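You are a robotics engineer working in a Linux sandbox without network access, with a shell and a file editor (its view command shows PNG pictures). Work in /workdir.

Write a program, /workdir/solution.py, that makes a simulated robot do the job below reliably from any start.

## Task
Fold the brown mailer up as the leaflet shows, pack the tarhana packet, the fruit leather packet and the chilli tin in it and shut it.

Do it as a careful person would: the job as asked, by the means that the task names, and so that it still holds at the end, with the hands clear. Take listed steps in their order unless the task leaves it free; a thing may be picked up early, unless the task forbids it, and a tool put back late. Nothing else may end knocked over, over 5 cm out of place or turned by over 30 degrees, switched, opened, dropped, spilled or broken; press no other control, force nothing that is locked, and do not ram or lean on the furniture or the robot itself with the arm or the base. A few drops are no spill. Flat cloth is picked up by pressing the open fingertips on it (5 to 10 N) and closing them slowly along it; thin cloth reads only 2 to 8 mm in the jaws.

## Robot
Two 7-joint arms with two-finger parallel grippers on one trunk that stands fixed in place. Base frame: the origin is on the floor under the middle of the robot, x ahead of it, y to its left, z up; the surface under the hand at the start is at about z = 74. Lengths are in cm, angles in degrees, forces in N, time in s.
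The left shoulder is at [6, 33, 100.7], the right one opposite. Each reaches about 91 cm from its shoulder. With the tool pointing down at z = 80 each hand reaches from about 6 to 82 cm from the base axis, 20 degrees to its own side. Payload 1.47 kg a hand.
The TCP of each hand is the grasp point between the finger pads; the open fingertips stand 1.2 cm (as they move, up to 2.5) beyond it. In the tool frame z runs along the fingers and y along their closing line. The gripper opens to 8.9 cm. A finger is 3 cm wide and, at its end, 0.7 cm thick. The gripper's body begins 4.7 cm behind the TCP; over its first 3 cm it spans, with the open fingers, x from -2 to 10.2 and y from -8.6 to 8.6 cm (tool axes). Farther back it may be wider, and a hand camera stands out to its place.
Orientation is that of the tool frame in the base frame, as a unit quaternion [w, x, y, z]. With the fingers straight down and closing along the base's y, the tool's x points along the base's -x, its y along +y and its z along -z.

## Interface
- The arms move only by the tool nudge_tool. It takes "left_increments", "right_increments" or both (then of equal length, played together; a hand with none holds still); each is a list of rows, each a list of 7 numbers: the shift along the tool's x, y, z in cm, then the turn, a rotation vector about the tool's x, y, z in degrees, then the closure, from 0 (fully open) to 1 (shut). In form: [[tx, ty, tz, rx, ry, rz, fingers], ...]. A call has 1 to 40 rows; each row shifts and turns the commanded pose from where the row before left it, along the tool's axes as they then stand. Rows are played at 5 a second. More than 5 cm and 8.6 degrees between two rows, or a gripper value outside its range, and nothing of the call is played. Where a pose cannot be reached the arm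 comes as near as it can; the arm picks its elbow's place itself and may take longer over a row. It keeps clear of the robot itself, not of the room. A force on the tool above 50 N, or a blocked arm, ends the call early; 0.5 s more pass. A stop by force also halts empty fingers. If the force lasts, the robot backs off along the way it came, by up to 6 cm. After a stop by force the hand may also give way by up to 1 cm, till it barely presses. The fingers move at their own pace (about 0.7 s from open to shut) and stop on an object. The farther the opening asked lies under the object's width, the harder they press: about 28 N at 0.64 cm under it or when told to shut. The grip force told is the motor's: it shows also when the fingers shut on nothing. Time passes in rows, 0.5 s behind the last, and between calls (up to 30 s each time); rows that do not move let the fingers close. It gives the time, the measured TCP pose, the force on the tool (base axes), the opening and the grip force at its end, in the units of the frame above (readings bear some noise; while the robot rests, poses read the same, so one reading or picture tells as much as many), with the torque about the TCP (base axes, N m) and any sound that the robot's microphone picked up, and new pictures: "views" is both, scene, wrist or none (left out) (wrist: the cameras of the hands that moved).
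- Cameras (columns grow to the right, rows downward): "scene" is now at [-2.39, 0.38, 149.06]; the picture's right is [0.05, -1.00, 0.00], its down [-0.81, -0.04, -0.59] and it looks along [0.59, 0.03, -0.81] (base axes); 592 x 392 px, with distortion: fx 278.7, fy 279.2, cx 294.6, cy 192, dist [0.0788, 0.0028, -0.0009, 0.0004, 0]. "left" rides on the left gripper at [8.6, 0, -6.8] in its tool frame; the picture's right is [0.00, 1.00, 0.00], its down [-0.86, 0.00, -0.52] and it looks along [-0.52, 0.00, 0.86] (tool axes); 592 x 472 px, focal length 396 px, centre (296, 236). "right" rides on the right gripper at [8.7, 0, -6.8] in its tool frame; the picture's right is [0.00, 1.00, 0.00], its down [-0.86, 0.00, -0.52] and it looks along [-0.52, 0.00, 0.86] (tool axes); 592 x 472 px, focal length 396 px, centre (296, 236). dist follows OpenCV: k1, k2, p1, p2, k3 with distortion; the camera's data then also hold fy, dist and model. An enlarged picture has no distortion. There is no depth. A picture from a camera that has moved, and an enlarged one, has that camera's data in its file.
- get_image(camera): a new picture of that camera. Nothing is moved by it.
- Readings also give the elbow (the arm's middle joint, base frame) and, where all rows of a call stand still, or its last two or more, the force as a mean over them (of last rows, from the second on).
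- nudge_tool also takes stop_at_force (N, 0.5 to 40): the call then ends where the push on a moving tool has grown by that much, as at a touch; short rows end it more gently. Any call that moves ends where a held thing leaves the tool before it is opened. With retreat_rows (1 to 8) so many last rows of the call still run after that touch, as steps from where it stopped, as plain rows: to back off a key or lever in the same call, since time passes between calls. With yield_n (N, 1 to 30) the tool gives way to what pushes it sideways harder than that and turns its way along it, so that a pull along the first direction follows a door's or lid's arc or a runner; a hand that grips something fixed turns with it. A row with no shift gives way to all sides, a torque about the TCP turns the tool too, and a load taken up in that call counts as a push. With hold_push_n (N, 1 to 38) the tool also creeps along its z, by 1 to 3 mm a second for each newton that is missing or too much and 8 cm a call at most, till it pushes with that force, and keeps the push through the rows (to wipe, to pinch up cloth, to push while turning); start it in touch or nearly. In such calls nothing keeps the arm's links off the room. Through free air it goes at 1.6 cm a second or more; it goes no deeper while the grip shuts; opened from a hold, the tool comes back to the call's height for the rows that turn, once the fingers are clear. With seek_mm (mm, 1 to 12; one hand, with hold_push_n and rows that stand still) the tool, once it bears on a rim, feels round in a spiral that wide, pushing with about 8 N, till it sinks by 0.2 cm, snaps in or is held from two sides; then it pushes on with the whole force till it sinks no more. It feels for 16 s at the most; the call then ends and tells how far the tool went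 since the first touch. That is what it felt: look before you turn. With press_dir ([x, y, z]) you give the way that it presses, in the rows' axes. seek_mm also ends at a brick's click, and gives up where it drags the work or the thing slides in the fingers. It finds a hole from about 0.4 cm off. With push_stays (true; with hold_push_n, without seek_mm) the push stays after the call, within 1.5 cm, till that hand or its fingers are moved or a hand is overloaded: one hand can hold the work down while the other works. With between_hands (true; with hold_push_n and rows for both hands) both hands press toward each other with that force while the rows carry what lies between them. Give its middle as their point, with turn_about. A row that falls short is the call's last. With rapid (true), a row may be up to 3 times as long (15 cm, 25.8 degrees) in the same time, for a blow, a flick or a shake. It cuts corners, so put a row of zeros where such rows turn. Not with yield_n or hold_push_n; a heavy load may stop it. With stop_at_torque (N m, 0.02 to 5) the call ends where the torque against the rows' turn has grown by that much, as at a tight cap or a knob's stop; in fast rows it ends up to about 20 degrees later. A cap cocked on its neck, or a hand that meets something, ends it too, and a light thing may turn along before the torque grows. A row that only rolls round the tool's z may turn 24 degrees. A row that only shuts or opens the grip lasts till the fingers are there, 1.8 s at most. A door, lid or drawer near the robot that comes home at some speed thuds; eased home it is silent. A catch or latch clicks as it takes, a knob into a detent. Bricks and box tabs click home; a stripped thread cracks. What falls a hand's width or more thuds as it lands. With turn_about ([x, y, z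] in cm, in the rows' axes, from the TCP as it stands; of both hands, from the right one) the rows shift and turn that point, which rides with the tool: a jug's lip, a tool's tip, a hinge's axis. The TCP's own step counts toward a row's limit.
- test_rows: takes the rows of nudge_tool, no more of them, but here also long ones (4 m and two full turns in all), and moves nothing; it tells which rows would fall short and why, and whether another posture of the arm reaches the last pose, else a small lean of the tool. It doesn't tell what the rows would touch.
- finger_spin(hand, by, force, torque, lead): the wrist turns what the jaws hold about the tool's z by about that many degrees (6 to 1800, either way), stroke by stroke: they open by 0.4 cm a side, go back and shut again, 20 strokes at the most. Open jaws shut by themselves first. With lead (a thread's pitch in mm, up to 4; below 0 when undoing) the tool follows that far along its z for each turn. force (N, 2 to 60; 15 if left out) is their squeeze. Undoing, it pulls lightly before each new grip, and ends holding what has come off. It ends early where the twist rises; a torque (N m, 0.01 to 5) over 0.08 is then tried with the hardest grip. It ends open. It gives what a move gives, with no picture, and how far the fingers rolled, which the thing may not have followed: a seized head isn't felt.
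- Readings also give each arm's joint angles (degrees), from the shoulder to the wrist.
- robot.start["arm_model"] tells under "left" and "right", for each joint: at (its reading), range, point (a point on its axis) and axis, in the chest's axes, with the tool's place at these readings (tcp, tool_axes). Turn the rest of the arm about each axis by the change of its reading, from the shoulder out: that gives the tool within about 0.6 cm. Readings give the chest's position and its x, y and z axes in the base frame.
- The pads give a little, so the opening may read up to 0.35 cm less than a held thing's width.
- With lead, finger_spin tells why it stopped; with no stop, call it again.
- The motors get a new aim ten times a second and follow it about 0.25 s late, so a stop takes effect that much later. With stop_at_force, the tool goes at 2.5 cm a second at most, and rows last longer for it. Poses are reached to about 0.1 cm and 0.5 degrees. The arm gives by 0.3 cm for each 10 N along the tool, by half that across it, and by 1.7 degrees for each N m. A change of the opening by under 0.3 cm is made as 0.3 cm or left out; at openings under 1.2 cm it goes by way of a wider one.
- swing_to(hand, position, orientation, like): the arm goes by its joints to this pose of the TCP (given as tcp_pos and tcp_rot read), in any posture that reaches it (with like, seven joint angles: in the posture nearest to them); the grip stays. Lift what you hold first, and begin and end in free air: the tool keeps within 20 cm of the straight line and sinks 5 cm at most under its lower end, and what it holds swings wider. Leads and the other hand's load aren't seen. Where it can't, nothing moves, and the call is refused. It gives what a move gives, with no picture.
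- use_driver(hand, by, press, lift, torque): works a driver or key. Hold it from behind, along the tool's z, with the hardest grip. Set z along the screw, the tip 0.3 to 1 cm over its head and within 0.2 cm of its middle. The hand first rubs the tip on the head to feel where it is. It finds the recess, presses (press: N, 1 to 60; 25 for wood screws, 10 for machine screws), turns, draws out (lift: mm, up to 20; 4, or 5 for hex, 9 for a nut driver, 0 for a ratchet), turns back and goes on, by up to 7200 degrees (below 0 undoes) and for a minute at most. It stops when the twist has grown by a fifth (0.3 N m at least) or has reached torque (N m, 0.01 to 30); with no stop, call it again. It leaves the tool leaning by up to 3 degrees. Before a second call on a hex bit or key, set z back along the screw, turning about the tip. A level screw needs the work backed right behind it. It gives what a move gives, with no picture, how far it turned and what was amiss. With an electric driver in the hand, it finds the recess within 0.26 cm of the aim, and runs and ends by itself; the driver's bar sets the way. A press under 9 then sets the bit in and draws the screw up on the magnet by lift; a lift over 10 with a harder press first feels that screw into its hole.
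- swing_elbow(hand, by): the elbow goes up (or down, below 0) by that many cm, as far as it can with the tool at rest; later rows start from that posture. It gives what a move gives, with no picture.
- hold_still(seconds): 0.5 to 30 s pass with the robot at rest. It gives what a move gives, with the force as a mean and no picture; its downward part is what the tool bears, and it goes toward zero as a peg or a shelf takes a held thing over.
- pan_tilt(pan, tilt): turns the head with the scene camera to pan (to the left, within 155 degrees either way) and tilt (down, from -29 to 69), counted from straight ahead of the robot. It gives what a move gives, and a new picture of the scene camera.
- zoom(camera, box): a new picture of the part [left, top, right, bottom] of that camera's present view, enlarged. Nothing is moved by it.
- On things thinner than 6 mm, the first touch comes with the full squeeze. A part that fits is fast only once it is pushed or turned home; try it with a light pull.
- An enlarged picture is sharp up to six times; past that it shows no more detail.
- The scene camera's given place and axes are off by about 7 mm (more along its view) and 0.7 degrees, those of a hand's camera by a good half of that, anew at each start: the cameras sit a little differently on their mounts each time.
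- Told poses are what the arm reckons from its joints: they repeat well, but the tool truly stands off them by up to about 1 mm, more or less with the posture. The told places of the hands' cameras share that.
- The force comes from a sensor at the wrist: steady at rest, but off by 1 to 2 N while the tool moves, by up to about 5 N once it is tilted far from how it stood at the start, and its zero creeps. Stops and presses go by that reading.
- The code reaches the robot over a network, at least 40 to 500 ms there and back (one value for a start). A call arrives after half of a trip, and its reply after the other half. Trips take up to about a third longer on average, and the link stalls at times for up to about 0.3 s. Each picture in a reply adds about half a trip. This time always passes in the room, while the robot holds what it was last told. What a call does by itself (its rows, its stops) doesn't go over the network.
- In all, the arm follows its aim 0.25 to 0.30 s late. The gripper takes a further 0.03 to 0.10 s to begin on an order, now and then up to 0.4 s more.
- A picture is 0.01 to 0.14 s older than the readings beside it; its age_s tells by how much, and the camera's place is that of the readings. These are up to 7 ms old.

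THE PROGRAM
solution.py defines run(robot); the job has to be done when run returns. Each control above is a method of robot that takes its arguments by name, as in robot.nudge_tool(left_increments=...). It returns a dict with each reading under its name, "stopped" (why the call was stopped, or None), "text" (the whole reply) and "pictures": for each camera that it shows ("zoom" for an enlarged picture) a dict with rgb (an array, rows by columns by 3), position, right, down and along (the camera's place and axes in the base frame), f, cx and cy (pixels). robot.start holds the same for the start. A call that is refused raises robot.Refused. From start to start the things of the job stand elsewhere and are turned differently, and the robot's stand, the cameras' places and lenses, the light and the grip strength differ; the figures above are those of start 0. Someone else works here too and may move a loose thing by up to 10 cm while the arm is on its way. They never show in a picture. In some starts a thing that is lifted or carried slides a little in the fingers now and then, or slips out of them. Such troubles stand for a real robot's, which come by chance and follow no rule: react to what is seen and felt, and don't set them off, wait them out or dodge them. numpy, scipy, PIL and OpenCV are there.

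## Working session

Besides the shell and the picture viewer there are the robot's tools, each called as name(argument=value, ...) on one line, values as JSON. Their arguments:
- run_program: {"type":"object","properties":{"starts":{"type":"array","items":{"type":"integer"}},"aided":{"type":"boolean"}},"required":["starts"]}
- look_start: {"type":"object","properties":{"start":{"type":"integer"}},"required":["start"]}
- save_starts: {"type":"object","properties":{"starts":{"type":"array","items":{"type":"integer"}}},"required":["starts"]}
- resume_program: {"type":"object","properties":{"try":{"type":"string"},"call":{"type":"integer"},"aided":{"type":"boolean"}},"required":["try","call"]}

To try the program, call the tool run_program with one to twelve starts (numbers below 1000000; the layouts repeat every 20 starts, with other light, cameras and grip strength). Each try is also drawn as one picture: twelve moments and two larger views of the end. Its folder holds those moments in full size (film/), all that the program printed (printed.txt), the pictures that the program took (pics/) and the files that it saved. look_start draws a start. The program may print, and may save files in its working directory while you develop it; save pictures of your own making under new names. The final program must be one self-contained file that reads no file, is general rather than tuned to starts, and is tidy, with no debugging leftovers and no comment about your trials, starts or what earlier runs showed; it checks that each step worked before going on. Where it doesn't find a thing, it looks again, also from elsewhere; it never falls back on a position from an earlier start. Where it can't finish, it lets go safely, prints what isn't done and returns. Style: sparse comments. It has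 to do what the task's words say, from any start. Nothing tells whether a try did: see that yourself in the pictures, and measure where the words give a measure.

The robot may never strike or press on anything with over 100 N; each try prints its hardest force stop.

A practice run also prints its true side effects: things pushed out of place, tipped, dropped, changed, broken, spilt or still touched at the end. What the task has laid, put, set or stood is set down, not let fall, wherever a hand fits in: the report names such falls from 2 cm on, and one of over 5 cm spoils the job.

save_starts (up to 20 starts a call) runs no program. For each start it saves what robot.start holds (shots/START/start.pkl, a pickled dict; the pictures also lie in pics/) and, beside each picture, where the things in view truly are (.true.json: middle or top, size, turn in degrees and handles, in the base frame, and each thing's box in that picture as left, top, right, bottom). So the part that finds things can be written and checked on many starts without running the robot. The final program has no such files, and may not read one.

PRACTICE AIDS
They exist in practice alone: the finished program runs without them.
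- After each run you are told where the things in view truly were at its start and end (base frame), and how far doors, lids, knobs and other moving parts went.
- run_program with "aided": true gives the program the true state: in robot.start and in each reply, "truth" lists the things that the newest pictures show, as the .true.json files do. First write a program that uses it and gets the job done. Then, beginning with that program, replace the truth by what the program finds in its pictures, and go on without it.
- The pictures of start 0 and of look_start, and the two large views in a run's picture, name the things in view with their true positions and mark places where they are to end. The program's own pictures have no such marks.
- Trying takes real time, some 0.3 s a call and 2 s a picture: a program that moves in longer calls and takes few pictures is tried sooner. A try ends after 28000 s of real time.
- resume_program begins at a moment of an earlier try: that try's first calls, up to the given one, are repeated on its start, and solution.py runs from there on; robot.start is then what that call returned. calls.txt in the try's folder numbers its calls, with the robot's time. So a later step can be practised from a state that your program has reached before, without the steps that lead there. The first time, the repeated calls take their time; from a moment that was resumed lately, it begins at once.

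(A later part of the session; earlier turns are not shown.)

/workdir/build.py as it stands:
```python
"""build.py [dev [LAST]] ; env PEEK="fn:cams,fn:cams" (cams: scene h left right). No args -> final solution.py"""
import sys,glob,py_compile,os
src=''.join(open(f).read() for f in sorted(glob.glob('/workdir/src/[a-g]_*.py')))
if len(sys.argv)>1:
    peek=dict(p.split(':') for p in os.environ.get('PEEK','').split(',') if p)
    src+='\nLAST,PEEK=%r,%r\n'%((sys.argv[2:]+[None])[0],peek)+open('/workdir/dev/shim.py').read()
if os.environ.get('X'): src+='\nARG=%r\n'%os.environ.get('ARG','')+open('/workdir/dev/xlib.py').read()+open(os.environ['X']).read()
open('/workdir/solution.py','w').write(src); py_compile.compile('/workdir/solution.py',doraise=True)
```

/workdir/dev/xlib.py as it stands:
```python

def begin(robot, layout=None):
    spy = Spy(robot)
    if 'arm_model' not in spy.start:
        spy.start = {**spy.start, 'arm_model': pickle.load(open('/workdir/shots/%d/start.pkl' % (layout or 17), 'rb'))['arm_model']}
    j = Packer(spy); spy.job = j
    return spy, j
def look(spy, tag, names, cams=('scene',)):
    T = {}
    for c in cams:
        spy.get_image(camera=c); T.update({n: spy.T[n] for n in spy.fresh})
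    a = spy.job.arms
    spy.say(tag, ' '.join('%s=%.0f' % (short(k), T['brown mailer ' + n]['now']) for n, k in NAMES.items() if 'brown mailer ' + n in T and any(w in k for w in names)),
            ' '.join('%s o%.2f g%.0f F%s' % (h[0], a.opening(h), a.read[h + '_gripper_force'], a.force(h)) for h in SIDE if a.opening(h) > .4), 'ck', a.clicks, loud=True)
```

```bash
cd /workdir && sed -n 1320,1610p solution.py; cat dev/shim.py
```

```text
class Packer(Folder):
    def on_wall(self, hand, off=0.):
        """Both fingers lie across the top of a side wall, or `off` from it."""
        s = SIDE[hand]
        return self.tip(((8.7 + off) * s, 0, 7.4 + off), lean(87, -s * X, UP), 5)

    def find_packed(self, item, level):
        """Place (u, v) and turn of the item if it is seen in the mailer."""
        view = self.close_up(np.array([self.at(u, v, w) for u in (-10, 10) for v, w in ((-7, 0), (7, 6))]))
        body, local = Packed(item, level), (MAP - self.at(0, 0, 0)) @ rot(UP, self.pose[2])
        within = (abs(local[..., 0]) < 8) & (abs(local[..., 1]) < 5)
        state = search(view, body, self.pose + (0, 0, 90), [0] if item.round else range(-90, 90, 5), within)
        if (body.evidence(view)[view.cover(body.faces(state)) > 0] > 0).mean() > .2:
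            return np.r_[local[cell(state)][:2], wrap(state[2] - self.pose[2] - 90)]

    def draw(self, hand, y):
        """Takes the mailer by a side wall and draws it to `y` from the middle."""
        def at_wall(w, gap):
            return self.tip((8.98 * SIDE[hand], -1.5, w), DOWN, gap)

        self.ready(hand, at_wall(11, 3))
        self.confirm()
        self.arms.move(hand, at_wall(6.5, 3))
        self.arms.move(hand, at_wall(4, 3), step=.5, stop_at_force=6)
        self.arms.move(hand, *grip(.7))
        self.check_pinch(hand)
        self.pose = self.middle() + (0, y, 0)
        self.arms.move(hand, at_wall(4, .7), step=.8, turn=2)
        self.arms.move(hand, at_wall(4.3, 3), *wait(3), at_wall(11, 3))
        self.retire(hand)
        self.locate()

    def centre(self):
        x, y, yaw = self.pose - self.middle()
        if np.hypot(x, y) > 3.5 or abs(wrap(yaw)) > 8:
            self.draw('right' if y > 0 else 'left', 0)

    def held(self, foot, turn=0):
        """Way point that brings the bottom of the held item to `foot`."""
        hand, item, *_ = self.load
        return self.tip(foot + PACKING[item][0] * UP, rot(UP, -SIDE[hand] * turn) @ DOWN, self.arms.gap[hand])

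    def make_way(self, item):
        """An item that lies too near the mailer for the hand is parked afresh, with the mailer drawn aside."""
        y = self.items[item][1]
        if abs(y - self.pose[1]) < ELBOW_ROOM - 2:
            away = np.sign(self.pose[1] - y)
            self.draw('left' if away > 0 else 'right', np.clip(y + away * ELBOW_ROOM, -18, 18))
            self.seek(item)
        if abs(y) < ELBOW_ROOM - 2:
            self.park(item)
            self.retire(*SIDE)
        self.centre()

    def fetch(self, item):
        """Brings the item from the table over the side wall; gives the hand."""
        arms, (tips, (u, v, w), _) = self.arms, PACKING[item]
        self.seek(item)
        self.make_way(item)
        hand = self.pick(item, tips)
        if hand is None:
            self.park(item)
            hand = self.pick(item, tips)
        if hand is None:
            raise Stuck('cannot reach the ' + item.name)
        s, lane = SIDE[hand], min(v, -.3)
        arms.shift(hand, 3 * UP)
        arms.travel(hand, *self.held((ELBOW_ROOM * s, lane, 4), 25))
        self.check_load()
        self.confirm()
        arms.move(hand, self.held((20 * s, lane, 4), 12), self.held((17 * s, lane, 7.2), 6),
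                  self.held((u, lane, 7.2)), self.held((u, v, w + 1.5)))
        return hand

    def take_up(self, item, u, v, turn):
        """Lifts an item that has fallen into the mailer; one that lies by a wall is first pushed off it."""
        arms, hand, (tips, spot, _) = self.arms, 'right' if u > 0 else 'left', PACKING[item]
        s, v = SIDE[hand], np.clip(v, -3.3, 1)
        self.ready(hand, self.tip((u, v, 12), DOWN))
        if abs(u) + item.width / 2 > 5.3:
            self.slide(hand, v, 8.3 * s, 5.6 * s, 4.4)
            raise Stuck('the %s lay by a wall' % item.name)
        p, R, _ = self.tip((u, v, spot[2] + tips), rot(UP, np.clip(turn, -20, 20)) @ DOWN, item.width)
        size = self.grasp(hand, item, p, R, 1.2)
        if size is None:
            raise Stuck('cannot get hold of the ' + item.name)
        if size == item.height:
            out, S = p + self.way((ELBOW_ROOM + 2) * s - u, 1 - v, 0), self.held(spot, 30)[1]
            arms.move(hand, (p + 7 * UP, R, None), ((p + out) / 2 + 7 * UP, None, None), (out + 2 * UP, S, None))
            arms.move(hand, (out - (spot[2] + .4) * UP, None, None), step=.4, stop_at_force=3)
            self.tip_over()
            raise Stuck('the %s stood on edge' % item.name)
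        arms.move(hand, (p + 1.5 * UP, R, None), self.held(spot + 1.5 * UP), step=1)
        return hand

    def slide(self, hand, v, start, end, gap=0.):
        """Pushes with the back of a finger from u = start to end; an open hand goes astride the side wall."""
        arms, holder, d = self.arms, OTHER[hand], np.sign(end - start)
        above, top, down = (self.tip((start - d * gap / 2, v, w), DOWN, gap) for w in (8, 6.2, 2.8))
        self.ready(holder, self.on_wall(holder, 2.5))
        arms.move(hand, above, *wait(3), top)
        arms.move(hand, down, step=.5, stop_at_force=3)
        self.hold(holder, self.on_wall(holder), .5)
        p = arms.aim[hand][0] + self.way(end - start, 0, 0)
        arms.move(hand, (arms.aim[hand][0] - .2 * UP, None, None), (p - .2 * UP, None, None), step=.5)
        arms.move(hand, (p + self.way(-.4 * d, 0, .5), None, None), (p + self.way(-.4 * d, 0, 6), None, None))
        arms.move(holder, self.on_wall(holder, 3))

    def pack(self, item):
        _, spot, goal = PACKING[item]
        u, v, w = spot

        def in_place():
            return place is not None and (self.failures > TRIES - 3 or abs(place[0] - goal) < 1.1 and not self.fallen)

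        self.locate()
        place = self.find_packed(item, w) if self.failures else None
        if not in_place():
            hand = self.fetch(item) if place is None else self.take_up(item, *place)
            self.check_load()
            self.set_down(self.held(spot)[0], .5)
            self.arms.move(hand, self.tip((u, v, 8), DOWN, self.arms.gap[hand]), step=1.5)
            if goal > u:
                self.slide(hand, v, u - item.width / 2 - 1.4, goal - item.width / 2 - .65)
            self.arms.move(hand, self.tip((u, -1, 11), DOWN), self.tip((20 * SIDE[hand], -2, 16), DOWN), step=4)
            self.retire(*SIDE)
            self.locate()
            place = self.find_packed(item, w)
        if not in_place():
            raise Stuck('the %s is not in its place in the mailer' % item.name)
        self.centre()
        del self.items[item]

    def fold_wing(self, hand, top=157):
        """Bends a wing of the standing lid in, while the other hand pinches the lid's top."""
        arms, s, holder, wing = self.arms, SIDE[hand], OTHER[hand], hand + ' wing'
        self.locate(free=['lid'])
        hinge, out, along, _ = panel('flap', self.angles)
        p = hinge - out - 2.5 * s * along
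        held = rot(X, bearing(out[[2, 1]]) * -1) @ lean(25, s * X, s * X)
        self.ready(holder, self.tip(p - 10 * held[:, 2], held, 4))
        self.confirm()
        arms.move(holder, self.tip(p - .6 * held[:, 2], held, 4), step=2)
        arms.move(holder, self.tip(p, held), *wait(4))
        self.check_pinch(holder)
        R = lean(60, -s * X, Y)

        def outside(angle, clear=0.):
            key = (-1.3 * np.clip((90 - angle) / 20, -1, 1), 0, 0)
            return bear(wing, {**self.angles, wing: angle}, R, 3.7, .5, key=key, clear=clear)

        first = self.angles[wing]
        start = outside(first, 1.)
        self.ready(hand, self.tip(start + vec(7 * s, 0, 3), R))
        arms.move(hand, self.tip(start + vec(4 * s, 0, 1), R), self.tip(start, R), step=2.5)
        arms.move(hand, *[self.tip(outside(a), R) for a in (*np.arange(first, top, 10), top)], *wait(2), step=1)
        arms.rest(4)
        arms.move(hand, *[self.tip(outside(a), R) for a in np.arange(top, 69, -10)], step=1.5)
        arms.shift(hand, self.way(8 * s, 0, 2))
        arms.move(holder, self.tip(p - .4 * held[:, 2], held, 3), *wait(3), self.tip(p - 10 * held[:, 2], held, 3))
        self.retire(*SIDE)
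        self.locate(*({wing: angle} for angle in (90, 70, 55, 30, 0)))
        if self.angles[wing] < 80:
            raise Stuck('the %s still stands out' % wing)

    def crease_flap(self):
        """Turns the flap down in a pinch. It is left springy, for its spring keeps the lid shut."""
        arms = self.arms
        self.locate({'flap': 0}, {'flap': 58}, free=['lid'])
        if self.angles['flap']:
            return

        def pinch(lid, flap, out=1.6, gap=0.):
            hinge, e, along, _ = panel('flap', {**self.angles, 'lid': lid, 'flap': flap})
            return self.tip(hinge + out * e + along, orient(-e, -along), gap)

        lid = self.angles['lid']
        self.ready('right', pinch(lid, 0, 9, 4))
        self.ready('left', self.on_wall('left', 2.5))
        self.confirm()
        self.hold('left', self.on_wall('left'), .6)
        arms.move('right', pinch(lid, 0, 2.1, 4), step=2)
        arms.move('right', pinch(lid, 0), *wait(4))
        self.check_pinch('right')
        arms.move('right', *[pinch(lid + (-44 - lid) * f, 110 * f) for f in np.linspace(0, 1, 23)], step=1.5)
        arms.rest(3.5)
        arms.move('right', *[pinch(k - 44, 110 - .68 * k) for k in range(4, 66, 5)], *wait(5), pinch(14, 66),
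                  pinch(10, 66, 2.2, 4), *wait(3), pinch(10, 66, 7, 4))
        arms.move('right', self.tip((14, -4, 23), lean(30, Y, -X), 4), step=4)
        arms.move('left', self.on_wall('left', 3))
        self.retire(*SIDE)
        self.locate({'flap': 58}, {'flap': 0}, free=['lid'])
        if not self.angles['flap']:
            raise Stuck('the flap still stands straight')

    def measure_lid(self):
        states = [(90, 90), (82, 98), (74, 100)] + [(lid, 58) for lid in range(-5, 66, 5)]
        self.locate({}, *({'lid': lid, 'flap': flap} for lid, flap in states), side='right')

    def close_lid(self):
        """Straddles lid and flap, squeezes the flap in behind the front wall and presses the lid home."""
        arms = self.arms

        def axes(pitch):
            R = rot(X, pitch) @ lean(0, Y, -X)
            return R, R[:, 1] * np.sign(R[1, 1])

        def on_lid(lid, out, gap, pitch=0):
            (hinge, e, _, normal), (R, back) = panel('lid', {**self.angles, 'lid': lid}), axes(pitch)
            return self.tip(hinge + out * e - CARD / 2 * normal - back * gap / 2 + X, R, gap)

        def astride(lid, flap, pitch):
            angles = {**self.angles, 'lid': lid, 'flap': flap}
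            (hinge, _, _, normal), (R, back) = panel('lid', angles), axes(pitch)
            fold, e, _, inside = panel('flap', angles)
            p = fold + 3.8 * e - CARD / 2 * inside
            gap = ((p - hinge) @ normal + CARD / 2) / -(back @ normal)
            return self.tip(p + back * gap / 2 + X, R, gap)

        if self.failures:
            self.measure_lid()
        lid = self.angles['lid']
        if lid > 85:
            return
        tilt = [on_lid(a, 9 + .026 * a, 8.8, -.3 * a) for a in np.linspace(min(lid - 4, 45), 50, 11)]
        p, R, gap = tilt[0]
        self.ready('right', (p + self.way(0, 1, 10), R, gap))
        self.ready('left', self.on_wall('left', 2.5))
        self.confirm()
        self.hold('left', self.on_wall('left'), .6)
        if lid < 70:
            arms.move('right', (p + self.way(0, 1, 0), R, gap))
            arms.move('right', *tilt, *wait(2), step=1)
            arms.move('right', *[astride(*a) for a in TUCK[:-1]], *wait(2), step=.5)
            if arms.force('right')[2] > 12:
                raise Stuck('the flap has caught on the front wall')
            arms.move('right', astride(*TUCK[-1]), *wait(2), on_lid(76, 7.5, 8, 12), step=.5)
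        arms.move('right', on_lid(max(80, lid - 8), 8.5, 8, 5), on_lid(84, 9, 8), on_lid(87, 9, 8), step=.7)
        arms.move('right', on_lid(96, 9, 8), step=.2, stop_at_force=12)
        arms.rest(8)
        arms.shift('right', 10 * UP)
        arms.move('left', self.on_wall('left', 3))
        self.retire(*SIDE)
        self.angles.update(lid=90, flap=90)
        self.measure_lid()
        if self.angles['lid'] < 85:
            raise Stuck('the lid has come open again')

    def steps(self):
        return [
            ('look over the table', self.survey),
            ('make room', self.clear_table),
            ('fold up the front wall', self.raise_front),
            ('fold up the back wall', self.raise_back),
            ('set the back wall square', self.set_back),
            *(('fold in the %s ears' % hand, partial(self.fold_ears, hand)) for hand in ('left', 'right')),
            *(('roll in the %s wall' % hand, partial(self.fold_side, hand)) for hand in ('right', 'left')),
            *(('pack the ' + item.name, partial(self.pack, item)) for item in PACKING),
            *(('fold the %s wing' % hand, partial(self.fold_wing, hand)) for hand in ('right', 'left')),
            ('fold the flap', self.crease_flap),
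            ('shut the lid', self.close_lid),
        ]

    def attempt(self, step):
        """Runs a step; after a failure it lets go and starts that step afresh. Tells whether it worked."""
        for self.failures in range(TRIES):
            try:
                step()
                return True
            except (Stuck, self.robot.Refused) as trouble:
                print('Trouble:', trouble)
            try:
                self.let_go()
            except (Stuck, self.robot.Refused) as trouble:
                print('Trouble while letting go:', trouble)
        return False


def run(robot):
    job = Packer(robot)
    steps = job.steps()
    for done, (_, step) in enumerate(steps):
        if not job.attempt(step):
            print('Not done:', ', '.join(words for words, _ in steps[done:]))
            return
    print('The mailer is folded, packed and shut.')


import pickle, traceback, builtins
np.set_printoptions(precision=1, suppress=True, linewidth=200)
NAMES = {'front wall': 'front', 'back wall': 'back', 'lid': 'lid', 'tuck flap': 'flap'}
for h_ in SIDE:
    NAMES.update({h_ + ' front ear': h_ + ' front ear', h_ + ' back ear': h_ + ' back ear', h_ + ' outer wall': h_ + ' outer',
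                  h_ + ' wall top': h_ + ' top', h_ + ' inner wall': h_ + ' inner', h_ + ' lid wing': h_ + ' wing'})
def short(n): return {'front': 'F', 'back': 'B', 'lid': 'lid', 'flap': 'flap'}.get(n) or ''.join(w[0] for w in n.split())
class Spy:
    def __init__(s, robot):
        s.r, s.start, s.n, s.T, s.fresh, s.pics, s.job, s.log = robot, robot.start, 0, {}, [], [], None, open('log.txt', 'w')
        s.clock, s.Refused, s.stage, s.quiet = 0, robot.Refused, 'start', False
    def say(s, *a, loud=False):
        t = '[%d %.0fs] ' % (s.n, s.clock) + ' '.join(map(str, a)); builtins.print(t, file=s.log, flush=True)
        if loud: builtins.print(t[:170])
    def __getattr__(s, name):
        def call(**kw):
            s.n += 1
            try: r = getattr(s.r, name)(**kw)
            except Exception as e: s.say('REFUSED', name, str(e)[:300]); raise
            s.clock = r.get('clock', s.clock)
            if r.get('truth') and r.get('pictures'):
                s.fresh = [t['name'] for t in r['truth']]; s.T.update({t['name']: t for t in r['truth']})
            fn = '/'.join([f.name for f in traceback.extract_stack()[-9:-1] if f.name not in ('move', 'play', 'shift', 'run', 'w', '<module>', 'attempt', 'spied', 'main')][-3:])
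            for k, p in r.get('pictures', {}).items():
                q = dict(p); q['rgb'] = cv2.imencode('.jpg', p['rgb'][..., ::-1], [1, 97, cv2.IMWRITE_JPEG_SAMPLING_FACTOR, cv2.IMWRITE_JPEG_SAMPLING_FACTOR_444])[1].tobytes()
                s.pics.append(dict(n=s.n, cam=k, pic=q, truth=r.get('truth'), pose=s.job.pose, angles=dict(s.job.angles), mounts=dict(s.job.mounts), stage=s.stage, fn=fn, edge=s.job.edge))
            if r.get('heard'): s.say('heard', r['heard'], fn)
            if r.get('stopped') and 'as much as was asked' not in r['stopped']: s.say('STOP', fn, r['stopped'][:110])
            for l in r.get('text', '').split('\n'):
                if l and l.split(':')[0] not in r and not l.startswith(('truth', 'pic', 'stopped')): s.say('LINE', fn, l[:200])
            if name == 'nudge_tool':
                for h in SIDE:
                    if h + '_increments' in kw:
                        e = vec(*r[h + '_tcp_pos']) - s.job.arms.aim[h][0]; F = vec(*r[h + '_ft_force']); j = r[h + '_joint angles']
                        odd = not r['stopped'] and np.linalg.norm(e) > .5 + np.linalg.norm(F) / 18
                        s.say('   ', fn, h[0], 'e', e, 'F', F, 'o', r[h + '_opening'], r[h + '_gripper_force'], np.round(j).astype(int), 'OFF' if odd else '')
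            return r
        return call
    def truth(s, all=False):
        m = s.T.get('brown mailer'); j = s.job
        if j.pose is None: return 'no pose'
        o = 'pose %s (B%.0f lid%.0f)' % (j.pose, j.angles['back'], j.angles['lid'])
        if not m: return o + ' ' + ' '.join('%s=%.0f' % (short(k), a) for k, a in j.angles.items() if a and k not in ('back', 'lid'))
        o += ' err %s' % wrap(j.pose - vec(*m['centre'][:2], m['yaw']))
        for n, k in NAMES.items():
            t = s.T.get('brown mailer ' + n)
            if t and 'brown mailer ' + n in s.fresh and (abs(t['now'] - j.angles[k]) > 2.5 or k in ('back', 'lid') and t['now'] > 5): o += ' %s=%.0f/%.0f' % (short(k), t['now'], j.angles[k])
        return o
    def local(s, item):
        t, m = s.T.get(item.name), s.T.get('brown mailer')
        if t and m: return np.r_[(vec(*t['centre']) - vec(*m['centre'][:2], TABLE)) @ rot(UP, m['yaw']), wrap(t['yaw'] - m['yaw'] - 90, 180), t.get('tilt', 0)]
def watch(name):
    f = getattr(Packer, name)
    def w(self, *a, **k):
        r = f(self, *a, **k); spy = self.robot
        if name == 'locate': spy.say('locate', spy.truth())
        elif name == 'moved': spy.say('moved', r, spy.truth())
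        elif name == 'pick':
            t = spy.T.get(a[0].name); spy.say('pick', a[0].name, r, self.items[a[0]], t and (t['centre'], t['yaw']))
        elif name == 'seek':
            t = spy.T.get(a[0].name); spy.say('seek', a[0].name, self.items[a[0]], t and (t['centre'], t['yaw']))
        elif name == 'find_packed': spy.say('packed', a[0].name, r, spy.local(a[0]))
        else: spy.say(name, [getattr(x, 'name', x) for x in a if not isinstance(x, np.ndarray)], r)
        return r
    setattr(Packer, name, w)
for n_ in ('locate', 'draw', 'pick', 'stroke', 'pull', 'seek', 'calibrate', 'find_packed'): watch(n_)
PEEKS = globals().get('PEEKS', {})
_play = Arms.play
def play(self, ways, *a, **k):
    r = _play(self, ways, *a, **k); spy = self.robot
    names = [f.name for f in traceback.extract_stack()[-4:-1] if f.name not in ('move', 'shift')]
    if PEEK and names[-1] in PEEK and spy.T:
        hand = list(ways)[0]; T = {}
        for c in [hand if c == 'h' else c for c in PEEK[names[-1]].split()]:
            spy.get_image(camera=c); T.update({n: spy.T[n] for n in spy.fresh})
        o = ' '.join('%s=%.0f' % (short(k), T['brown mailer ' + n]['now']) for n, k in NAMES.items() if 'brown mailer ' + n in T and (k in ('back', 'lid', 'flap') or 'wing' in k))
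        p, R = self.pose(hand)
        if names[-1] in ('pack', 'park', 'carry_in', 'push'): o = ' '.join('%s %s t%s' % (i.name[:5], (vec(*T[i.name]['centre']) - p) @ R, T[i.name].get('tilt')) for i in ITEMS if i.name in T and np.linalg.norm(vec(*T[i.name]['centre']) - p) < 7)
        spy.say('peek', names[-1], hand[0], o, 'M', spy.T['brown mailer']['centre'], spy.T['brown mailer']['yaw'])
    return r
Arms.play = play
_attempt, _run = Packer.attempt, run
def attempt(self, step):
    spy = self.robot; spy.job = self; spy.stage = stage = getattr(step, '__name__', None) or step.func.__name__ + ' ' + str(getattr(step.args[0], 'name', step.args[0]))
    def spied():
        try: step()
        except Exception as e:
            spy.say('FAILED', stage, repr(e)[:90], '/'.join('%s:%d' % (f.name, f.lineno) for f in traceback.extract_tb(e.__traceback__)[2:] if f.name not in ('w', 'play')), loud=True); raise
    ok = _attempt(self, spied); spy.say('==', stage, ok, spy.truth())
    return ok and not (LAST and stage.startswith(LAST))
Packer.attempt = attempt
def print(*a): pass
def run(robot):
    spy = Spy(robot)
    try: _run(spy)
    finally: pickle.dump(spy.pics, open('pics.pkl', 'wb')); spy.say('END', spy.stage, loud=True)
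```

```bash
cd /workdir && cp solution.py sol_v2.py && rm -rf src_bak4 && cp -r src src_bak4 && python3 build.py dev && tail -5 solution.py && grep -n "open(" solution.py; df -h /workdir | tail -1
```

```text
def print(*a): pass
def run(robot):
    spy = Spy(robot)
    try: _run(spy)
    finally: pickle.dump(spy.pics, open('pics.pkl', 'wb')); spy.say('END', spy.stage, loud=True)
1621:        s.r, s.start, s.n, s.T, s.fresh, s.pics, s.job, s.log = robot, robot.start, 0, {}, [], [], None, open('log.txt', 'w')
1707:    finally: pickle.dump(spy.pics, open('pics.pkl', 'wb')); spy.say('END', spy.stage, loud=True)
/dev/vda        252G  2.3G   79G   3% /
```

run_program(starts=[300,301,302,303,304,305,306,307,308,309,310,311])

```text
start 300: the program ran to its end; ended at 1061 s after 510 calls; force stops 0; side effects: none; picture: runs/067_start300/film.png
truly, at the start (base frame, cm): brown mailer middle [53.0, 5.2, 74.1], turned -136.0 degrees; tarhana packet middle [58.4, 33.3, 75.4], turned -119.0 degrees; brown mailer inside top [53.3, 4.9, 74.3], turned -136.0 degrees; fruit leather packet middle [46.6, 35.0, 75.0], turned 70.0 degrees; chilli tin middle [54.5, -32.4, 75.5], turned 66.0 degrees; brown mailer right back ear middle [50.5, -9.3, 74.1], turned to 0.0 degrees (shut 90.0, open 0.0); brown mailer right inner wall middle [39.8, -7.4, 74.1], turned to 0.0 degrees (shut 90.0, open 0.0); brown mailer right wall top middle [42.0, -5.3, 74.1], turned to 0.0 degrees (shut 90.0, open 0.0); brown mailer right outer wall middle [44.2, -3.2, 74.1], turned to 0.0 degrees (shut 90.0, open 0.0); brown mailer right lid wing middle [57.9, -14.8, 74.1], turned to 0.0 degrees (shut 90.0, open 0.0); brown mailer right front ear middle [38.5, 3.5, 74.1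], turned to -0.0 degrees (shut 90.0, open 0.0); brown mailer front wall middle [46.9, 11.6, 74.1], turned to 0.0 degrees (shut 90.0, open 0.0); brown mailer back wall middle [59.1, -1.3, 74.1], turned to -0.0 degrees (shut 90.0, open 0.0); brown mailer left front ear middle [55.4, 19.6, 74.1], turned to -0.0 degrees (shut 90.0, open 0.0); brown mailer lid middle [65.2, -7.6, 74.1], turned to -0.0 degrees (shut 90.0, open 0.0); brown mailer left outer wall middle [61.8, 13.5, 74.1], turned to 0.0 degrees (shut 90.0, open 0.0)
truly, at the end (base frame, cm): brown mailer middle [43.6, 0.2, 74.1], turned -90.0 degrees; fruit leather packet middle [44.4, 2.4, 78.1], turned -180.0 degrees; brown mailer right wall top middle [43.6, -8.8, 79.7], turned to 87.0 degrees (shut 90.0, open 0.0); brown mailer right outer wall middle [43.6, -9.1, 76.9], turned to 89.5 degrees (shut 90.0, open 0.0); brown mailer right lid wing middle [43.6, -7.9, 77.4], turned to 91.1 degrees (shut 90.0, open 0.0); brown mailer right inner wall middle [43.6, -8.4, 77.0], turned to 92.3 degrees (shut 90.0, open 0.0); brown mailer right front ear middle [40.2, -8.8, 76.8], turned to 89.5 degrees (shut 90.0, open 0.0); brown mailer left wall top middle [43.6, 9.3, 79.7], turned to 89.4 degrees (shut 90.0, open 0.0); brown mailer lid middle [43.7, 0.2, 79.4], turned to 90.9 degrees (shut 90.0, open 0.0); brown mailer left outer wall middle [43.6, 9.6, 76.9], turned to 89.5 degrees (shut 90.0, open 0.0); brown mailer left front ear middle [40.1, 9.2, 76.8], turned to 89.5 degrees (shut 90.0, open 0.0); brown mailer left lid wing middle [43.5, 8.4, 77.4], turned to 91.3 degrees (shut 90.0, open 0.0); brown mailer left inner wall middle [43.6, 8.9, 77.0], turned to 89.8 degrees (shut 90.0, open 0.0); brown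 mailer back wall middle [49.7, 0.3, 76.9], turned to 91.3 degrees (shut 90.0, open 0.0); brown mailer tuck flap middle [37.7, 0.2, 76.8], turned to 88.6 degrees (shut 90.0, open 0.0); brown mailer front wall middle [37.4, 0.2, 76.9], turned to 89.1 degrees (shut 90.0, open 0.0)
truly, parts that move: brown mailer right back ear turns from 90 (shut) to 0 (open) degrees: 0 at the start, -64.3 to 143.6 on the way, 89.5 at the end; brown mailer right inner wall turns from 90 (shut) to 0 (open) degrees: 0 at the start, 0 to 109.6 on the way, 92.3 at the end; brown mailer right wall top turns from 90 (shut) to 0 (open) degrees: 0 at the start, 0 to 97.7 on the way, 87 at the end; brown mailer right outer wall turns from 90 (shut) to 0 (open) degrees: 0 at the start, 0 to 90.6 on the way, 89.5 at the end; brown mailer right lid wing turns from 90 (shut) to 0 (open) degrees: 0 at the start, 0 to 156.1 on the way, 91.1 at the end; brown mailer right front ear turns from 90 (shut) to 0 (open) degrees: -0 at the start, -9.3 to 152.1 on the way, 89.5 at the end; brown mailer front wall turns from 90 (shut) to 0 (open) degrees: 0 at the start, 0 to 139.1 on the way, 89.1 at the end; brown mailer back wall turns from 90 (shut) to 0 (open) degrees: -0 at the start, -0 to 157.9 on the way, 91.3 at the end
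[47 86s] FAILED clear_table Stuck('the tarhana packet slipped out of the fingers') park:919/check_load:861
[311 671s] FAILED pack chilli tin Stuck('the chilli tin slipped out of the fingers') check_load:861
[510 1060s] END close_lid

start 301: the program ran to its end; ended at 1106 s after 485 calls; force stops 0; side effects: none; picture: runs/067_start301/film.png
truly, at the start (base frame, cm): brown mailer middle [55.8, 4.8, 74.1], turned 165.0 degrees; tarhana packet middle [40.4, 22.8, 75.4], turned -77.0 degrees; brown mailer inside top [55.7, 4.4, 74.3], turned 165.0 degrees; fruit leather packet middle [73.9, 23.1, 75.0], turned 92.0 degrees; chilli tin middle [51.3, -44.1, 75.5], turned -65.0 degrees; brown mailer right lid wing middle [41.3, -9.7, 74.1], turned to 0.0 degrees (shut 90.0, open 0.0); brown mailer lid middle [51.2, -12.2, 74.1], turned to -0.0 degrees (shut 90.0, open 0.0); brown mailer tuck flap middle [49.0, -20.3, 74.1], turned to -0.0 degrees (shut 90.0, open 0.0); brown mailer right back ear middle [42.2, -0.6, 74.1], turned to 0.0 degrees (shut 90.0, open 0.0); brown mailer back wall middle [53.5, -3.8, 74.1], turned to -0.0 degrees (shut 90.0, open 0.0); brown mailer right front ear middle [46.8, 16.4, 74.1], turned to -0.0 degrees (shut 90.0, open 0.0); brown mailer right wall top middle [41.2, 8.8, 74.1], turned to 0.0 degrees (shut 90.0, open 0.0); brown mailer right inner wall middle [38.2, 9.6, 74.1], turned to 0.0 degrees (shut 90.0, open 0.0); brown mailer right outer wall middle [44.1, 8.0, 74.1], turned to 0.0 degrees (shut 90.0, open 0.0); brown mailer left lid wing middle [61.0, -15.1, 74.1], turned to 0.0 degrees (shut 90.0, open 0.0); brown mailer front wall middle [58.2, 13.4, 74.1], turned to 0.0 degrees (shut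 90.0, open 0.0)
truly, at the end (base frame, cm): brown mailer middle [43.6, 0.2, 74.1], turned -92.0 degrees; fruit leather packet middle [44.4, 2.5, 78.1], turned -3.0 degrees; brown mailer right wall top middle [43.3, -8.9, 79.7], turned to 86.5 degrees (shut 90.0, open 0.0); brown mailer right outer wall middle [43.3, -9.2, 76.9], turned to 89.5 degrees (shut 90.0, open 0.0); brown mailer right lid wing middle [43.3, -7.9, 77.4], turned to 93.3 degrees (shut 90.0, open 0.0); brown mailer right inner wall middle [43.3, -8.5, 77.0], turned to 92.8 degrees (shut 90.0, open 0.0); brown mailer right front ear middle [39.8, -8.7, 76.8], turned to 89.5 degrees (shut 90.0, open 0.0); brown mailer left wall top middle [43.9, 9.2, 79.7], turned to 87.3 degrees (shut 90.0, open 0.0); brown mailer lid middle [43.7, 0.1, 79.4], turned to 91.0 degrees (shut 90.0, open 0.0); brown mailer left front ear middle [40.5, 9.3, 76.8], turned to 89.5 degrees (shut 90.0, open 0.0); brown mailer left outer wall middle [44.0, 9.5, 76.9], turned to 89.5 degrees (shut 90.0, open 0.0); brown mailer left lid wing middle [43.9, 8.3, 77.4], turned to 91.0 degrees (shut 90.0, open 0.0); brown mailer left inner wall middle [43.9, 8.8, 77.0], turned to 91.9 degrees (shut 90.0, open 0.0); brown mailer back wall middle [49.7, -0.1, 76.9], turned to 91.1 degrees (shut 90.0, open 0.0); brown mailer tuck flap middle [37.7, 0.4, 76.8], turned to 88.5 degrees (shut 90.0, open 0.0); brown mailer front wall middle [37.4, 0.4, 76.9], turned to 89.3 degrees (shut 90.0, open 0.0)
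truly, parts that move: brown mailer right lid wing turns from 90 (shut) to 0 (open) degrees: 0 at the start, 0 to 159.4 on the way, 93.3 at the end; brown mailer lid turns from 90 (shut) to 0 (open) degrees: -0 at the start, -38 to 91.1 on the way, 91 at the end; brown mailer tuck flap turns from 90 (shut) to 0 (open) degrees: -0 at the start, -0.9 to 108.8 on the way, 88.5 at the end; brown mailer right back ear turns from 90 (shut) to 0 (open) degrees: 0 at the start, -59.2 to 144.7 on the way, 89.5 at the end; brown mailer back wall turns from 90 (shut) to 0 (open) degrees: -0 at the start, -0 to 156.4 on the way, 91.1 at the end; brown mailer right front ear turns from 90 (shut) to 0 (open) degrees: -0 at the start, -11.4 to 151 on the way, 89.5 at the end; brown mailer right wall top turns from 90 (shut) to 0 (open) degrees: 0 at the start, 0 to 97.9 on the way, 86.5 at the end; brown mailer right inner wall turns from 90 (shut) to 0 (open) degrees: 0 at the start, 0 to 109.5 on the way, 92.8 at the end
[485 1104s] END close_lid

start 302: the program ran to its end; ended at 918 s after 442 calls; force stops 0; side effects: none; picture: runs/067_start302/film.png
truly, at the start (base frame, cm): brown mailer middle [56.3, -5.8, 74.1], turned -62.0 degrees; tarhana packet middle [49.9, 18.6, 75.4], turned -145.0 degrees; brown mailer inside top [56.7, -5.6, 74.3], turned -62.0 degrees; fruit leather packet middle [61.9, 20.9, 75.0], turned -110.0 degrees; chilli tin middle [56.2, -39.5, 75.5], turned 143.0 degrees; brown mailer front wall middle [48.5, -10.0, 74.1], turned to 0.0 degrees (shut 90.0, open 0.0); brown mailer right front ear middle [54.1, -20.3, 74.1], turned to -0.0 degrees (shut 90.0, open 0.0); brown mailer left inner wall middle [47.7, 10.3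, 74.1], turned to 0.0 degrees (shut 90.0, open 0.0); brown mailer left front ear middle [43.1, 0.4, 74.1], turned to -0.0 degrees (shut 90.0, open 0.0); brown mailer left wall top middle [49.2, 7.6, 74.1], turned to 0.0 degrees (shut 90.0, open 0.0); brown mailer left outer wall middle [50.6, 4.9, 74.1], turned to 0.0 degrees (shut 90.0, open 0.0); brown mailer right outer wall middle [62.0, -16.5, 74.1], turned to 0.0 degrees (shut 90.0, open 0.0); brown mailer right wall top middle [63.5, -19.2, 74.1], turned to 0.0 degrees (shut 90.0, open 0.0); brown mailer right inner wall middle [64.9, -21.9, 74.1], turned to 0.0 degrees (shut 90.0, open 0.0); brown mailer left back ear middle [58.5, 8.7, 74.1], turned to 0.0 degrees (shut 90.0, open 0.0); brown mailer back wall middle [64.2, -1.6, 74.1], turned to -0.0 degrees (shut 90.0, open 0.0)
truly, at the end (base frame, cm): brown mailer middle [45.3, -0.2, 74.1], turned -96.0 degrees; fruit leather packet middle [46.4, 2.1, 78.1], turned -6.0 degrees; brown mailer right wall top middle [44.4, -9.2, 79.7], turned to 85.2 degrees (shut 90.0, open 0.0); brown mailer right outer wall middle [44.3, -9.5, 76.9], turned to 89.5 degrees (shut 90.0, open 0.0); brown mailer right lid wing middle [44.4, -8.3, 77.4], turned to 91.0 degrees (shut 90.0, open 0.0); brown mailer right inner wall middle [44.4, -8.8, 77.0], turned to 94.0 degrees (shut 90.0, open 0.0); brown mailer right front ear middle [40.9, -8.8, 76.8], turned to 89.5 degrees (shut 90.0, open 0.0); brown mailer left wall top middle [46.2, 8.8, 79.7], turned to 87.7 degrees (shut 90.0, open 0.0); brown mailer lid middle [45.3, -0.2, 79.4], turned to 90.9 degrees (shut 90.0, open 0.0); brown mailer left front ear middle [42.7, 9.1, 76.8], turned to 89.5 degrees (shut 90.0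, open 0.0); brown mailer left outer wall middle [46.2, 9.1, 76.9], turned to 89.5 degrees (shut 90.0, open 0.0); brown mailer left lid wing middle [46.0, 8.0, 77.4], turned to 90.3 degrees (shut 90.0, open 0.0); brown mailer left inner wall middle [46.1, 8.4, 77.0], turned to 91.5 degrees (shut 90.0, open 0.0); brown mailer back wall middle [51.3, -0.8, 76.9], turned to 91.3 degrees (shut 90.0, open 0.0); brown mailer tuck flap middle [39.4, 0.4, 76.8], turned to 88.6 degrees (shut 90.0, open 0.0); brown mailer front wall middle [39.1, 0.4, 76.9], turned to 89.1 degrees (shut 90.0, open 0.0)
truly, parts that move: brown mailer front wall turns from 90 (shut) to 0 (open) degrees: 0 at the start, 0 to 138.6 on the way, 89.1 at the end; brown mailer right front ear turns from 90 (shut) to 0 (open) degrees: -0 at the start, -8.2 to 151.1 on the way, 89.5 at the end; brown mailer left inner wall turns from 90 (shut) to 0 (open) degrees: 0 at the start, 0 to 108.8 on the way, 91.5 at the end; brown mailer left front ear turns from 90 (shut) to 0 (open) degrees: -0 at the start, -8.2 to 150.7 on the way, 89.5 at the end; brown mailer left wall top turns from 90 (shut) to 0 (open) degrees: 0 at the start, 0 to 99.3 on the way, 87.7 at the end; brown mailer left outer wall turns from 90 (shut) to 0 (open) degrees: 0 at the start, -0.5 to 90.5 on the way, 89.5 at the end; brown mailer right outer wall turns from 90 (shut) to 0 (open) degrees: 0 at the start, 0 to 90.5 on the way, 89.5 at the end; brown mailer right wall top turns from 90 (shut) to 0 (open) degrees: 0 at the start, 0 to 98.5 on the way, 85.2 at the end
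[442 918s] END close_lid

start 303: the program ran to its end; ended at 361 s after 280 calls; force stops 0; side effects: none; picture: runs/067_start303/film.png
truly, at the start (base frame, cm): brown mailer middle [43.7, 10.6, 74.1], turned -91.0 degrees; tarhana packet middle [72.2, 21.3, 75.4], turned -19.0 degrees; brown mailer inside top [44.1, 10.5, 74.3], turned -91.0 degrees; fruit leather packet middle [65.0, 40.7, 75.0], turned 21.0 degrees; chilli tin middle [40.7, -18.9, 75.5], turned 109.0 degrees; brown mailer right wall top middle [43.5, -4.6, 74.1], turned to 0.0 degrees (shut 90.0, open 0.0); brown mailer right inner wall middle [43.5, -7.7, 74.1], turned to 0.0 degrees (shut 90.0, open 0.0); brown mailer left inner wall middle [43.9, 28.8, 74.1], turned to 0.0 degrees (shut 90.0, open 0.0); brown mailer right front ear middle [34.8, -1.1, 74.1], turned to -0.0 degrees (shut 90.0, open 0.0); brown mailer right outer wall middle [43.6, -1.5, 74.1], turned to 0.0 degrees (shut 90.0, open 0.0); brown mailer left wall top middle [43.8, 25.7, 74.1], turned to 0.0 degrees (shut 90.0, open 0.0); brown mailer left outer wall middle [43.8, 22.7, 74.1], turned to 0.0 degrees (shut 90.0, open 0.0); brown mailer left front ear middle [35.0, 22.4, 74.1], turned to -0.0 degrees (shut 90.0, open 0.0); brown mailer right back ear middle [52.3, -1.2, 74.1], turned to 0.0 degrees (shut 90.0, open 0.0); brown mailer front wall middle [34.8, 10.6, 74.1], turned to 0.0 degrees (shut 90.0, open 0.0); brown mailer left back ear middle [52.6, 22.2, 74.1], turned to 0.0 degrees (shut 90.0, open 0.0)
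truly, at the end (base frame, cm): brown mailer middle [43.7, 10.6, 74.1], turned -91.0 degrees; tarhana packet middle [72.2, 21.3, 75.4], turned -19.0 degrees; brown mailer inside top [44.1, 10.5, 74.3], turned -91.0 degrees; fruit leather packet middle [65.0, 40.7, 75.0], turned 21.0 degrees; chilli tin middle [40.7, -18.9, 75.5], turned 109.0 degrees; brown mailer left inner wall middle [43.9, 28.8, 74.1], turned to 0.0 degrees (shut 90.0, open 0.0); brown mailer left front ear middle [35.0, 22.4, 74.1], turned to -0.0 degrees (shut 90.0, open 0.0); brown mailer left wall top middle [43.8, 25.7, 74.1], turned to 0.0 degrees (shut 90.0, open 0.0); brown mailer left outer wall middle [43.8, 22.7, 74.1], turned to 0.0 degrees (shut 90.0, open 0.0)
truly, parts that move: brown mailer right wall top turns from 90 (shut) to 0 (open) degrees: 0 at the start, 0 to 0 on the way, 0 at the end; brown mailer right inner wall turns from 90 (shut) to 0 (open) degrees: 0 at the start, 0 to 0 on the way, 0 at the end; brown mailer left inner wall turns from 90 (shut) to 0 (open) degrees: 0 at the start, 0 to 0 on the way, 0 at the end; brown mailer right front ear turns from 90 (shut) to 0 (open) degrees: -0 at the start, -0 to -0 on the way, -0 at the end; brown mailer right outer wall turns from 90 (shut) to 0 (open) degrees: 0 at the start, 0 to 0 on the way, 0 at the end; brown mailer left wall top turns from 90 (shut) to 0 (open) degrees: 0 at the start, 0 to 0 on the way, 0 at the end; brown mailer left outer wall turns from 90 (shut) to 0 (open) degrees: 0 at the start, 0 to 0 on the way, 0 at the end; brown mailer left front ear turns from 90 (shut) to 0 (open) degrees: -0 at the start, -0 to -0 on the way, -0 at the end
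[35 51s] FAILED survey Stuck('cannot find the mailer') locate:718
[70 96s] FAILED survey Stuck('cannot find the mailer') locate:718
[105 141s] FAILED survey Stuck('cannot find the mailer') locate:718
[140 185s] FAILED survey Stuck('cannot find the mailer') locate:718
[175 229s] FAILED survey Stuck('cannot find the mailer') locate:718
[210 272s] FAILED survey Stuck('cannot find the mailer') locate:718
[245 316s] FAILED survey Stuck('cannot find the mailer') locate:718
[280 361s] FAILED survey Stuck('cannot find the mailer') locate:718
[280 361s] END survey

start 304: the program ran to its end; ended at 960 s after 476 calls; force stops 0; side effects: none; picture: runs/067_start304/film.png
truly, at the start (base frame, cm): brown mailer middle [57.4, 4.9, 74.1], turned 171.0 degrees; tarhana packet middle [51.7, 36.6, 75.4], turned -52.0 degrees; brown mailer inside top [57.4, 4.5, 74.3], turned 171.0 degrees; fruit leather packet middle [80.2, 19.6, 75.0], turned 71.0 degrees; chilli tin middle [67.1, -29.4, 75.5], turned -154.0 degrees; brown mailer right front ear middle [47.2, 15.4, 74.1], turned to -0.0 degrees (shut 90.0, open 0.0); brown mailer right inner wall middle [39.4, 7.7, 74.1], turned to 0.0 degrees (shut 90.0, open 0.0); brown mailer right wall top middle [42.4, 7.2, 74.1], turned to 0.0 degrees (shut 90.0, open 0.0); brown mailer right outer wall middle [45.5, 6.8, 74.1], turned to 0.0 degrees (shut 90.0, open 0.0); brown mailer front wall middle [58.8, 13.7, 74.1], turned to 0.0 degrees (shut 90.0, open 0.0); brown mailer right lid wing middle [44.6, -11.1, 74.1], turned to 0.0 degrees (shut 90.0, open 0.0); brown mailer right back ear middle [44.5, -2.0, 74.1], turned to 0.0 degrees (shut 90.0, open 0.0); brown mailer lid middle [54.7, -12.5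, 74.1], turned to -0.0 degrees (shut 90.0, open 0.0); brown mailer back wall middle [56.1, -3.9, 74.1], turned to -0.0 degrees (shut 90.0, open 0.0); brown mailer tuck flap middle [53.4, -20.8, 74.1], turned to -0.0 degrees (shut 90.0, open 0.0); brown mailer left front ear middle [70.3, 11.8, 74.1], turned to -0.0 degrees (shut 90.0, open 0.0)
truly, at the end (base frame, cm): brown mailer middle [46.4, 0.2, 74.1], turned -90.0 degrees; fruit leather packet middle [46.9, 2.3, 78.1], turned 180.0 degrees; brown mailer right wall top middle [46.4, -8.9, 79.7], turned to 85.4 degrees (shut 90.0, open 0.0); brown mailer right outer wall middle [46.4, -9.2, 76.9], turned to 89.5 degrees (shut 90.0, open 0.0); brown mailer right lid wing middle [46.4, -8.0, 77.4], turned to 89.6 degrees (shut 90.0, open 0.0); brown mailer right inner wall middle [46.4, -8.5, 77.0], turned to 93.8 degrees (shut 90.0, open 0.0); brown mailer right front ear middle [42.9, -8.8, 76.8], turned to 89.5 degrees (shut 90.0, open 0.0); brown mailer left wall top middle [46.4, 9.2, 79.6], turned to 90.8 degrees (shut 90.0, open 0.0); brown mailer lid middle [46.4, 0.2, 79.4], turned to 90.9 degrees (shut 90.0, open 0.0); brown mailer left outer wall middle [46.4, 9.5, 76.9], turned to 89.5 degrees (shut 90.0, open 0.0); brown mailer left front ear middle [42.9, 9.2, 76.8], turned to 89.5 degrees (shut 90.0, open 0.0); brown mailer left lid wing middle [46.3, 8.3, 77.4], turned to 91.9 degrees (shut 90.0, open 0.0); brown mailer left inner wall middle [46.4, 8.8, 76.9], turned to 88.4 degrees (shut 90.0, open 0.0); brown mailer back wall middle [52.5, 0.2, 76.9], turned to 91.3 degrees (shut 90.0, open 0.0); brown mailer tuck flap middle [40.5, 0.2, 76.8], turned to 88.6 degrees (shut 90.0, open 0.0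); brown mailer front wall middle [40.2, 0.2, 76.9], turned to 89.1 degrees (shut 90.0, open 0.0)
truly, parts that move: brown mailer right front ear turns from 90 (shut) to 0 (open) degrees: -0 at the start, -8.5 to 149.3 on the way, 89.5 at the end; brown mailer right inner wall turns from 90 (shut) to 0 (open) degrees: 0 at the start, 0 to 106.4 on the way, 93.8 at the end; brown mailer right wall top turns from 90 (shut) to 0 (open) degrees: 0 at the start, 0 to 98.8 on the way, 85.4 at the end; brown mailer right outer wall turns from 90 (shut) to 0 (open) degrees: 0 at the start, 0 to 90.5 on the way, 89.5 at the end; brown mailer front wall turns from 90 (shut) to 0 (open) degrees: 0 at the start, 0 to 138.7 on the way, 89.1 at the end; brown mailer right lid wing turns from 90 (shut) to 0 (open) degrees: 0 at the start, 0 to 154.8 on the way, 89.6 at the end; brown mailer right back ear turns from 90 (shut) to 0 (open) degrees: 0 at the start, -65.6 to 145.9 on the way, 89.5 at the end; brown mailer lid turns from 90 (shut) to 0 (open) degrees: -0 at the start, -36.9 to 90.9 on the way, 90.9 at the end
[476 960s] END close_lid

start 305: the program ran to its end; ended at 1019 s after 487 calls; force stops 0; side effects: none; picture: runs/067_start305/film.png
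truly, at the start (base frame, cm): brown mailer middle [55.4, 12.1, 74.1], turned 161.0 degrees; tarhana packet middle [66.3, 29.1, 75.4], turned -170.0 degrees; brown mailer inside top [55.3, 11.7, 74.3], turned 161.0 degrees; fruit leather packet middle [52.9, 33.0, 75.0], turned 127.0 degrees; chilli tin middle [55.4, -36.2, 75.5], turned -146.0 degrees; brown mailer left lid wing middle [59.1, -8.1, 74.1], turned to 0.0 degrees (shut 90.0, open 0.0); brown mailer lid middle [49.5, -4.6, 74.1], turned to -0.0 degrees (shut 90.0, open 0.0); brown mailer tuck flap middle [46.8, -12.5, 74.1], turned to -0.0 degrees (shut 90.0, open 0.0); brown mailer right front ear middle [47.3, 24.2, 74.1], turned to -0.0 degrees (shut 90.0, open 0.0); brown mailer front wall middle [58.3, 20.4, 74.1], turned to 0.0 degrees (shut 90.0, open 0.0); brown mailer left back ear middle [63.5, -0.1, 74.1], turned to 0.0 degrees (shut 90.0, open 0.0); brown mailer back wall middle [52.4, 3.6, 74.1], turned to -0.0 degrees (shut 90.0, open 0.0); brown mailer right lid wing middle [39.8, -1.4, 74.1], turned to 0.0 degrees (shut 90.0, open 0.0); brown mailer right outer wall middle [44.0, 16.1, 74.1], turned to -0.0 degrees (shut 90.0, open 0.0); brown mailer right wall top middle [41.1, 17.1, 74.1], turned to 0.0 degrees (shut 90.0, open 0.0); brown mailer left outer wall middle [66.8, 8.0, 74.1], turned to 0.0 degrees (shut 90.0, open 0.0)
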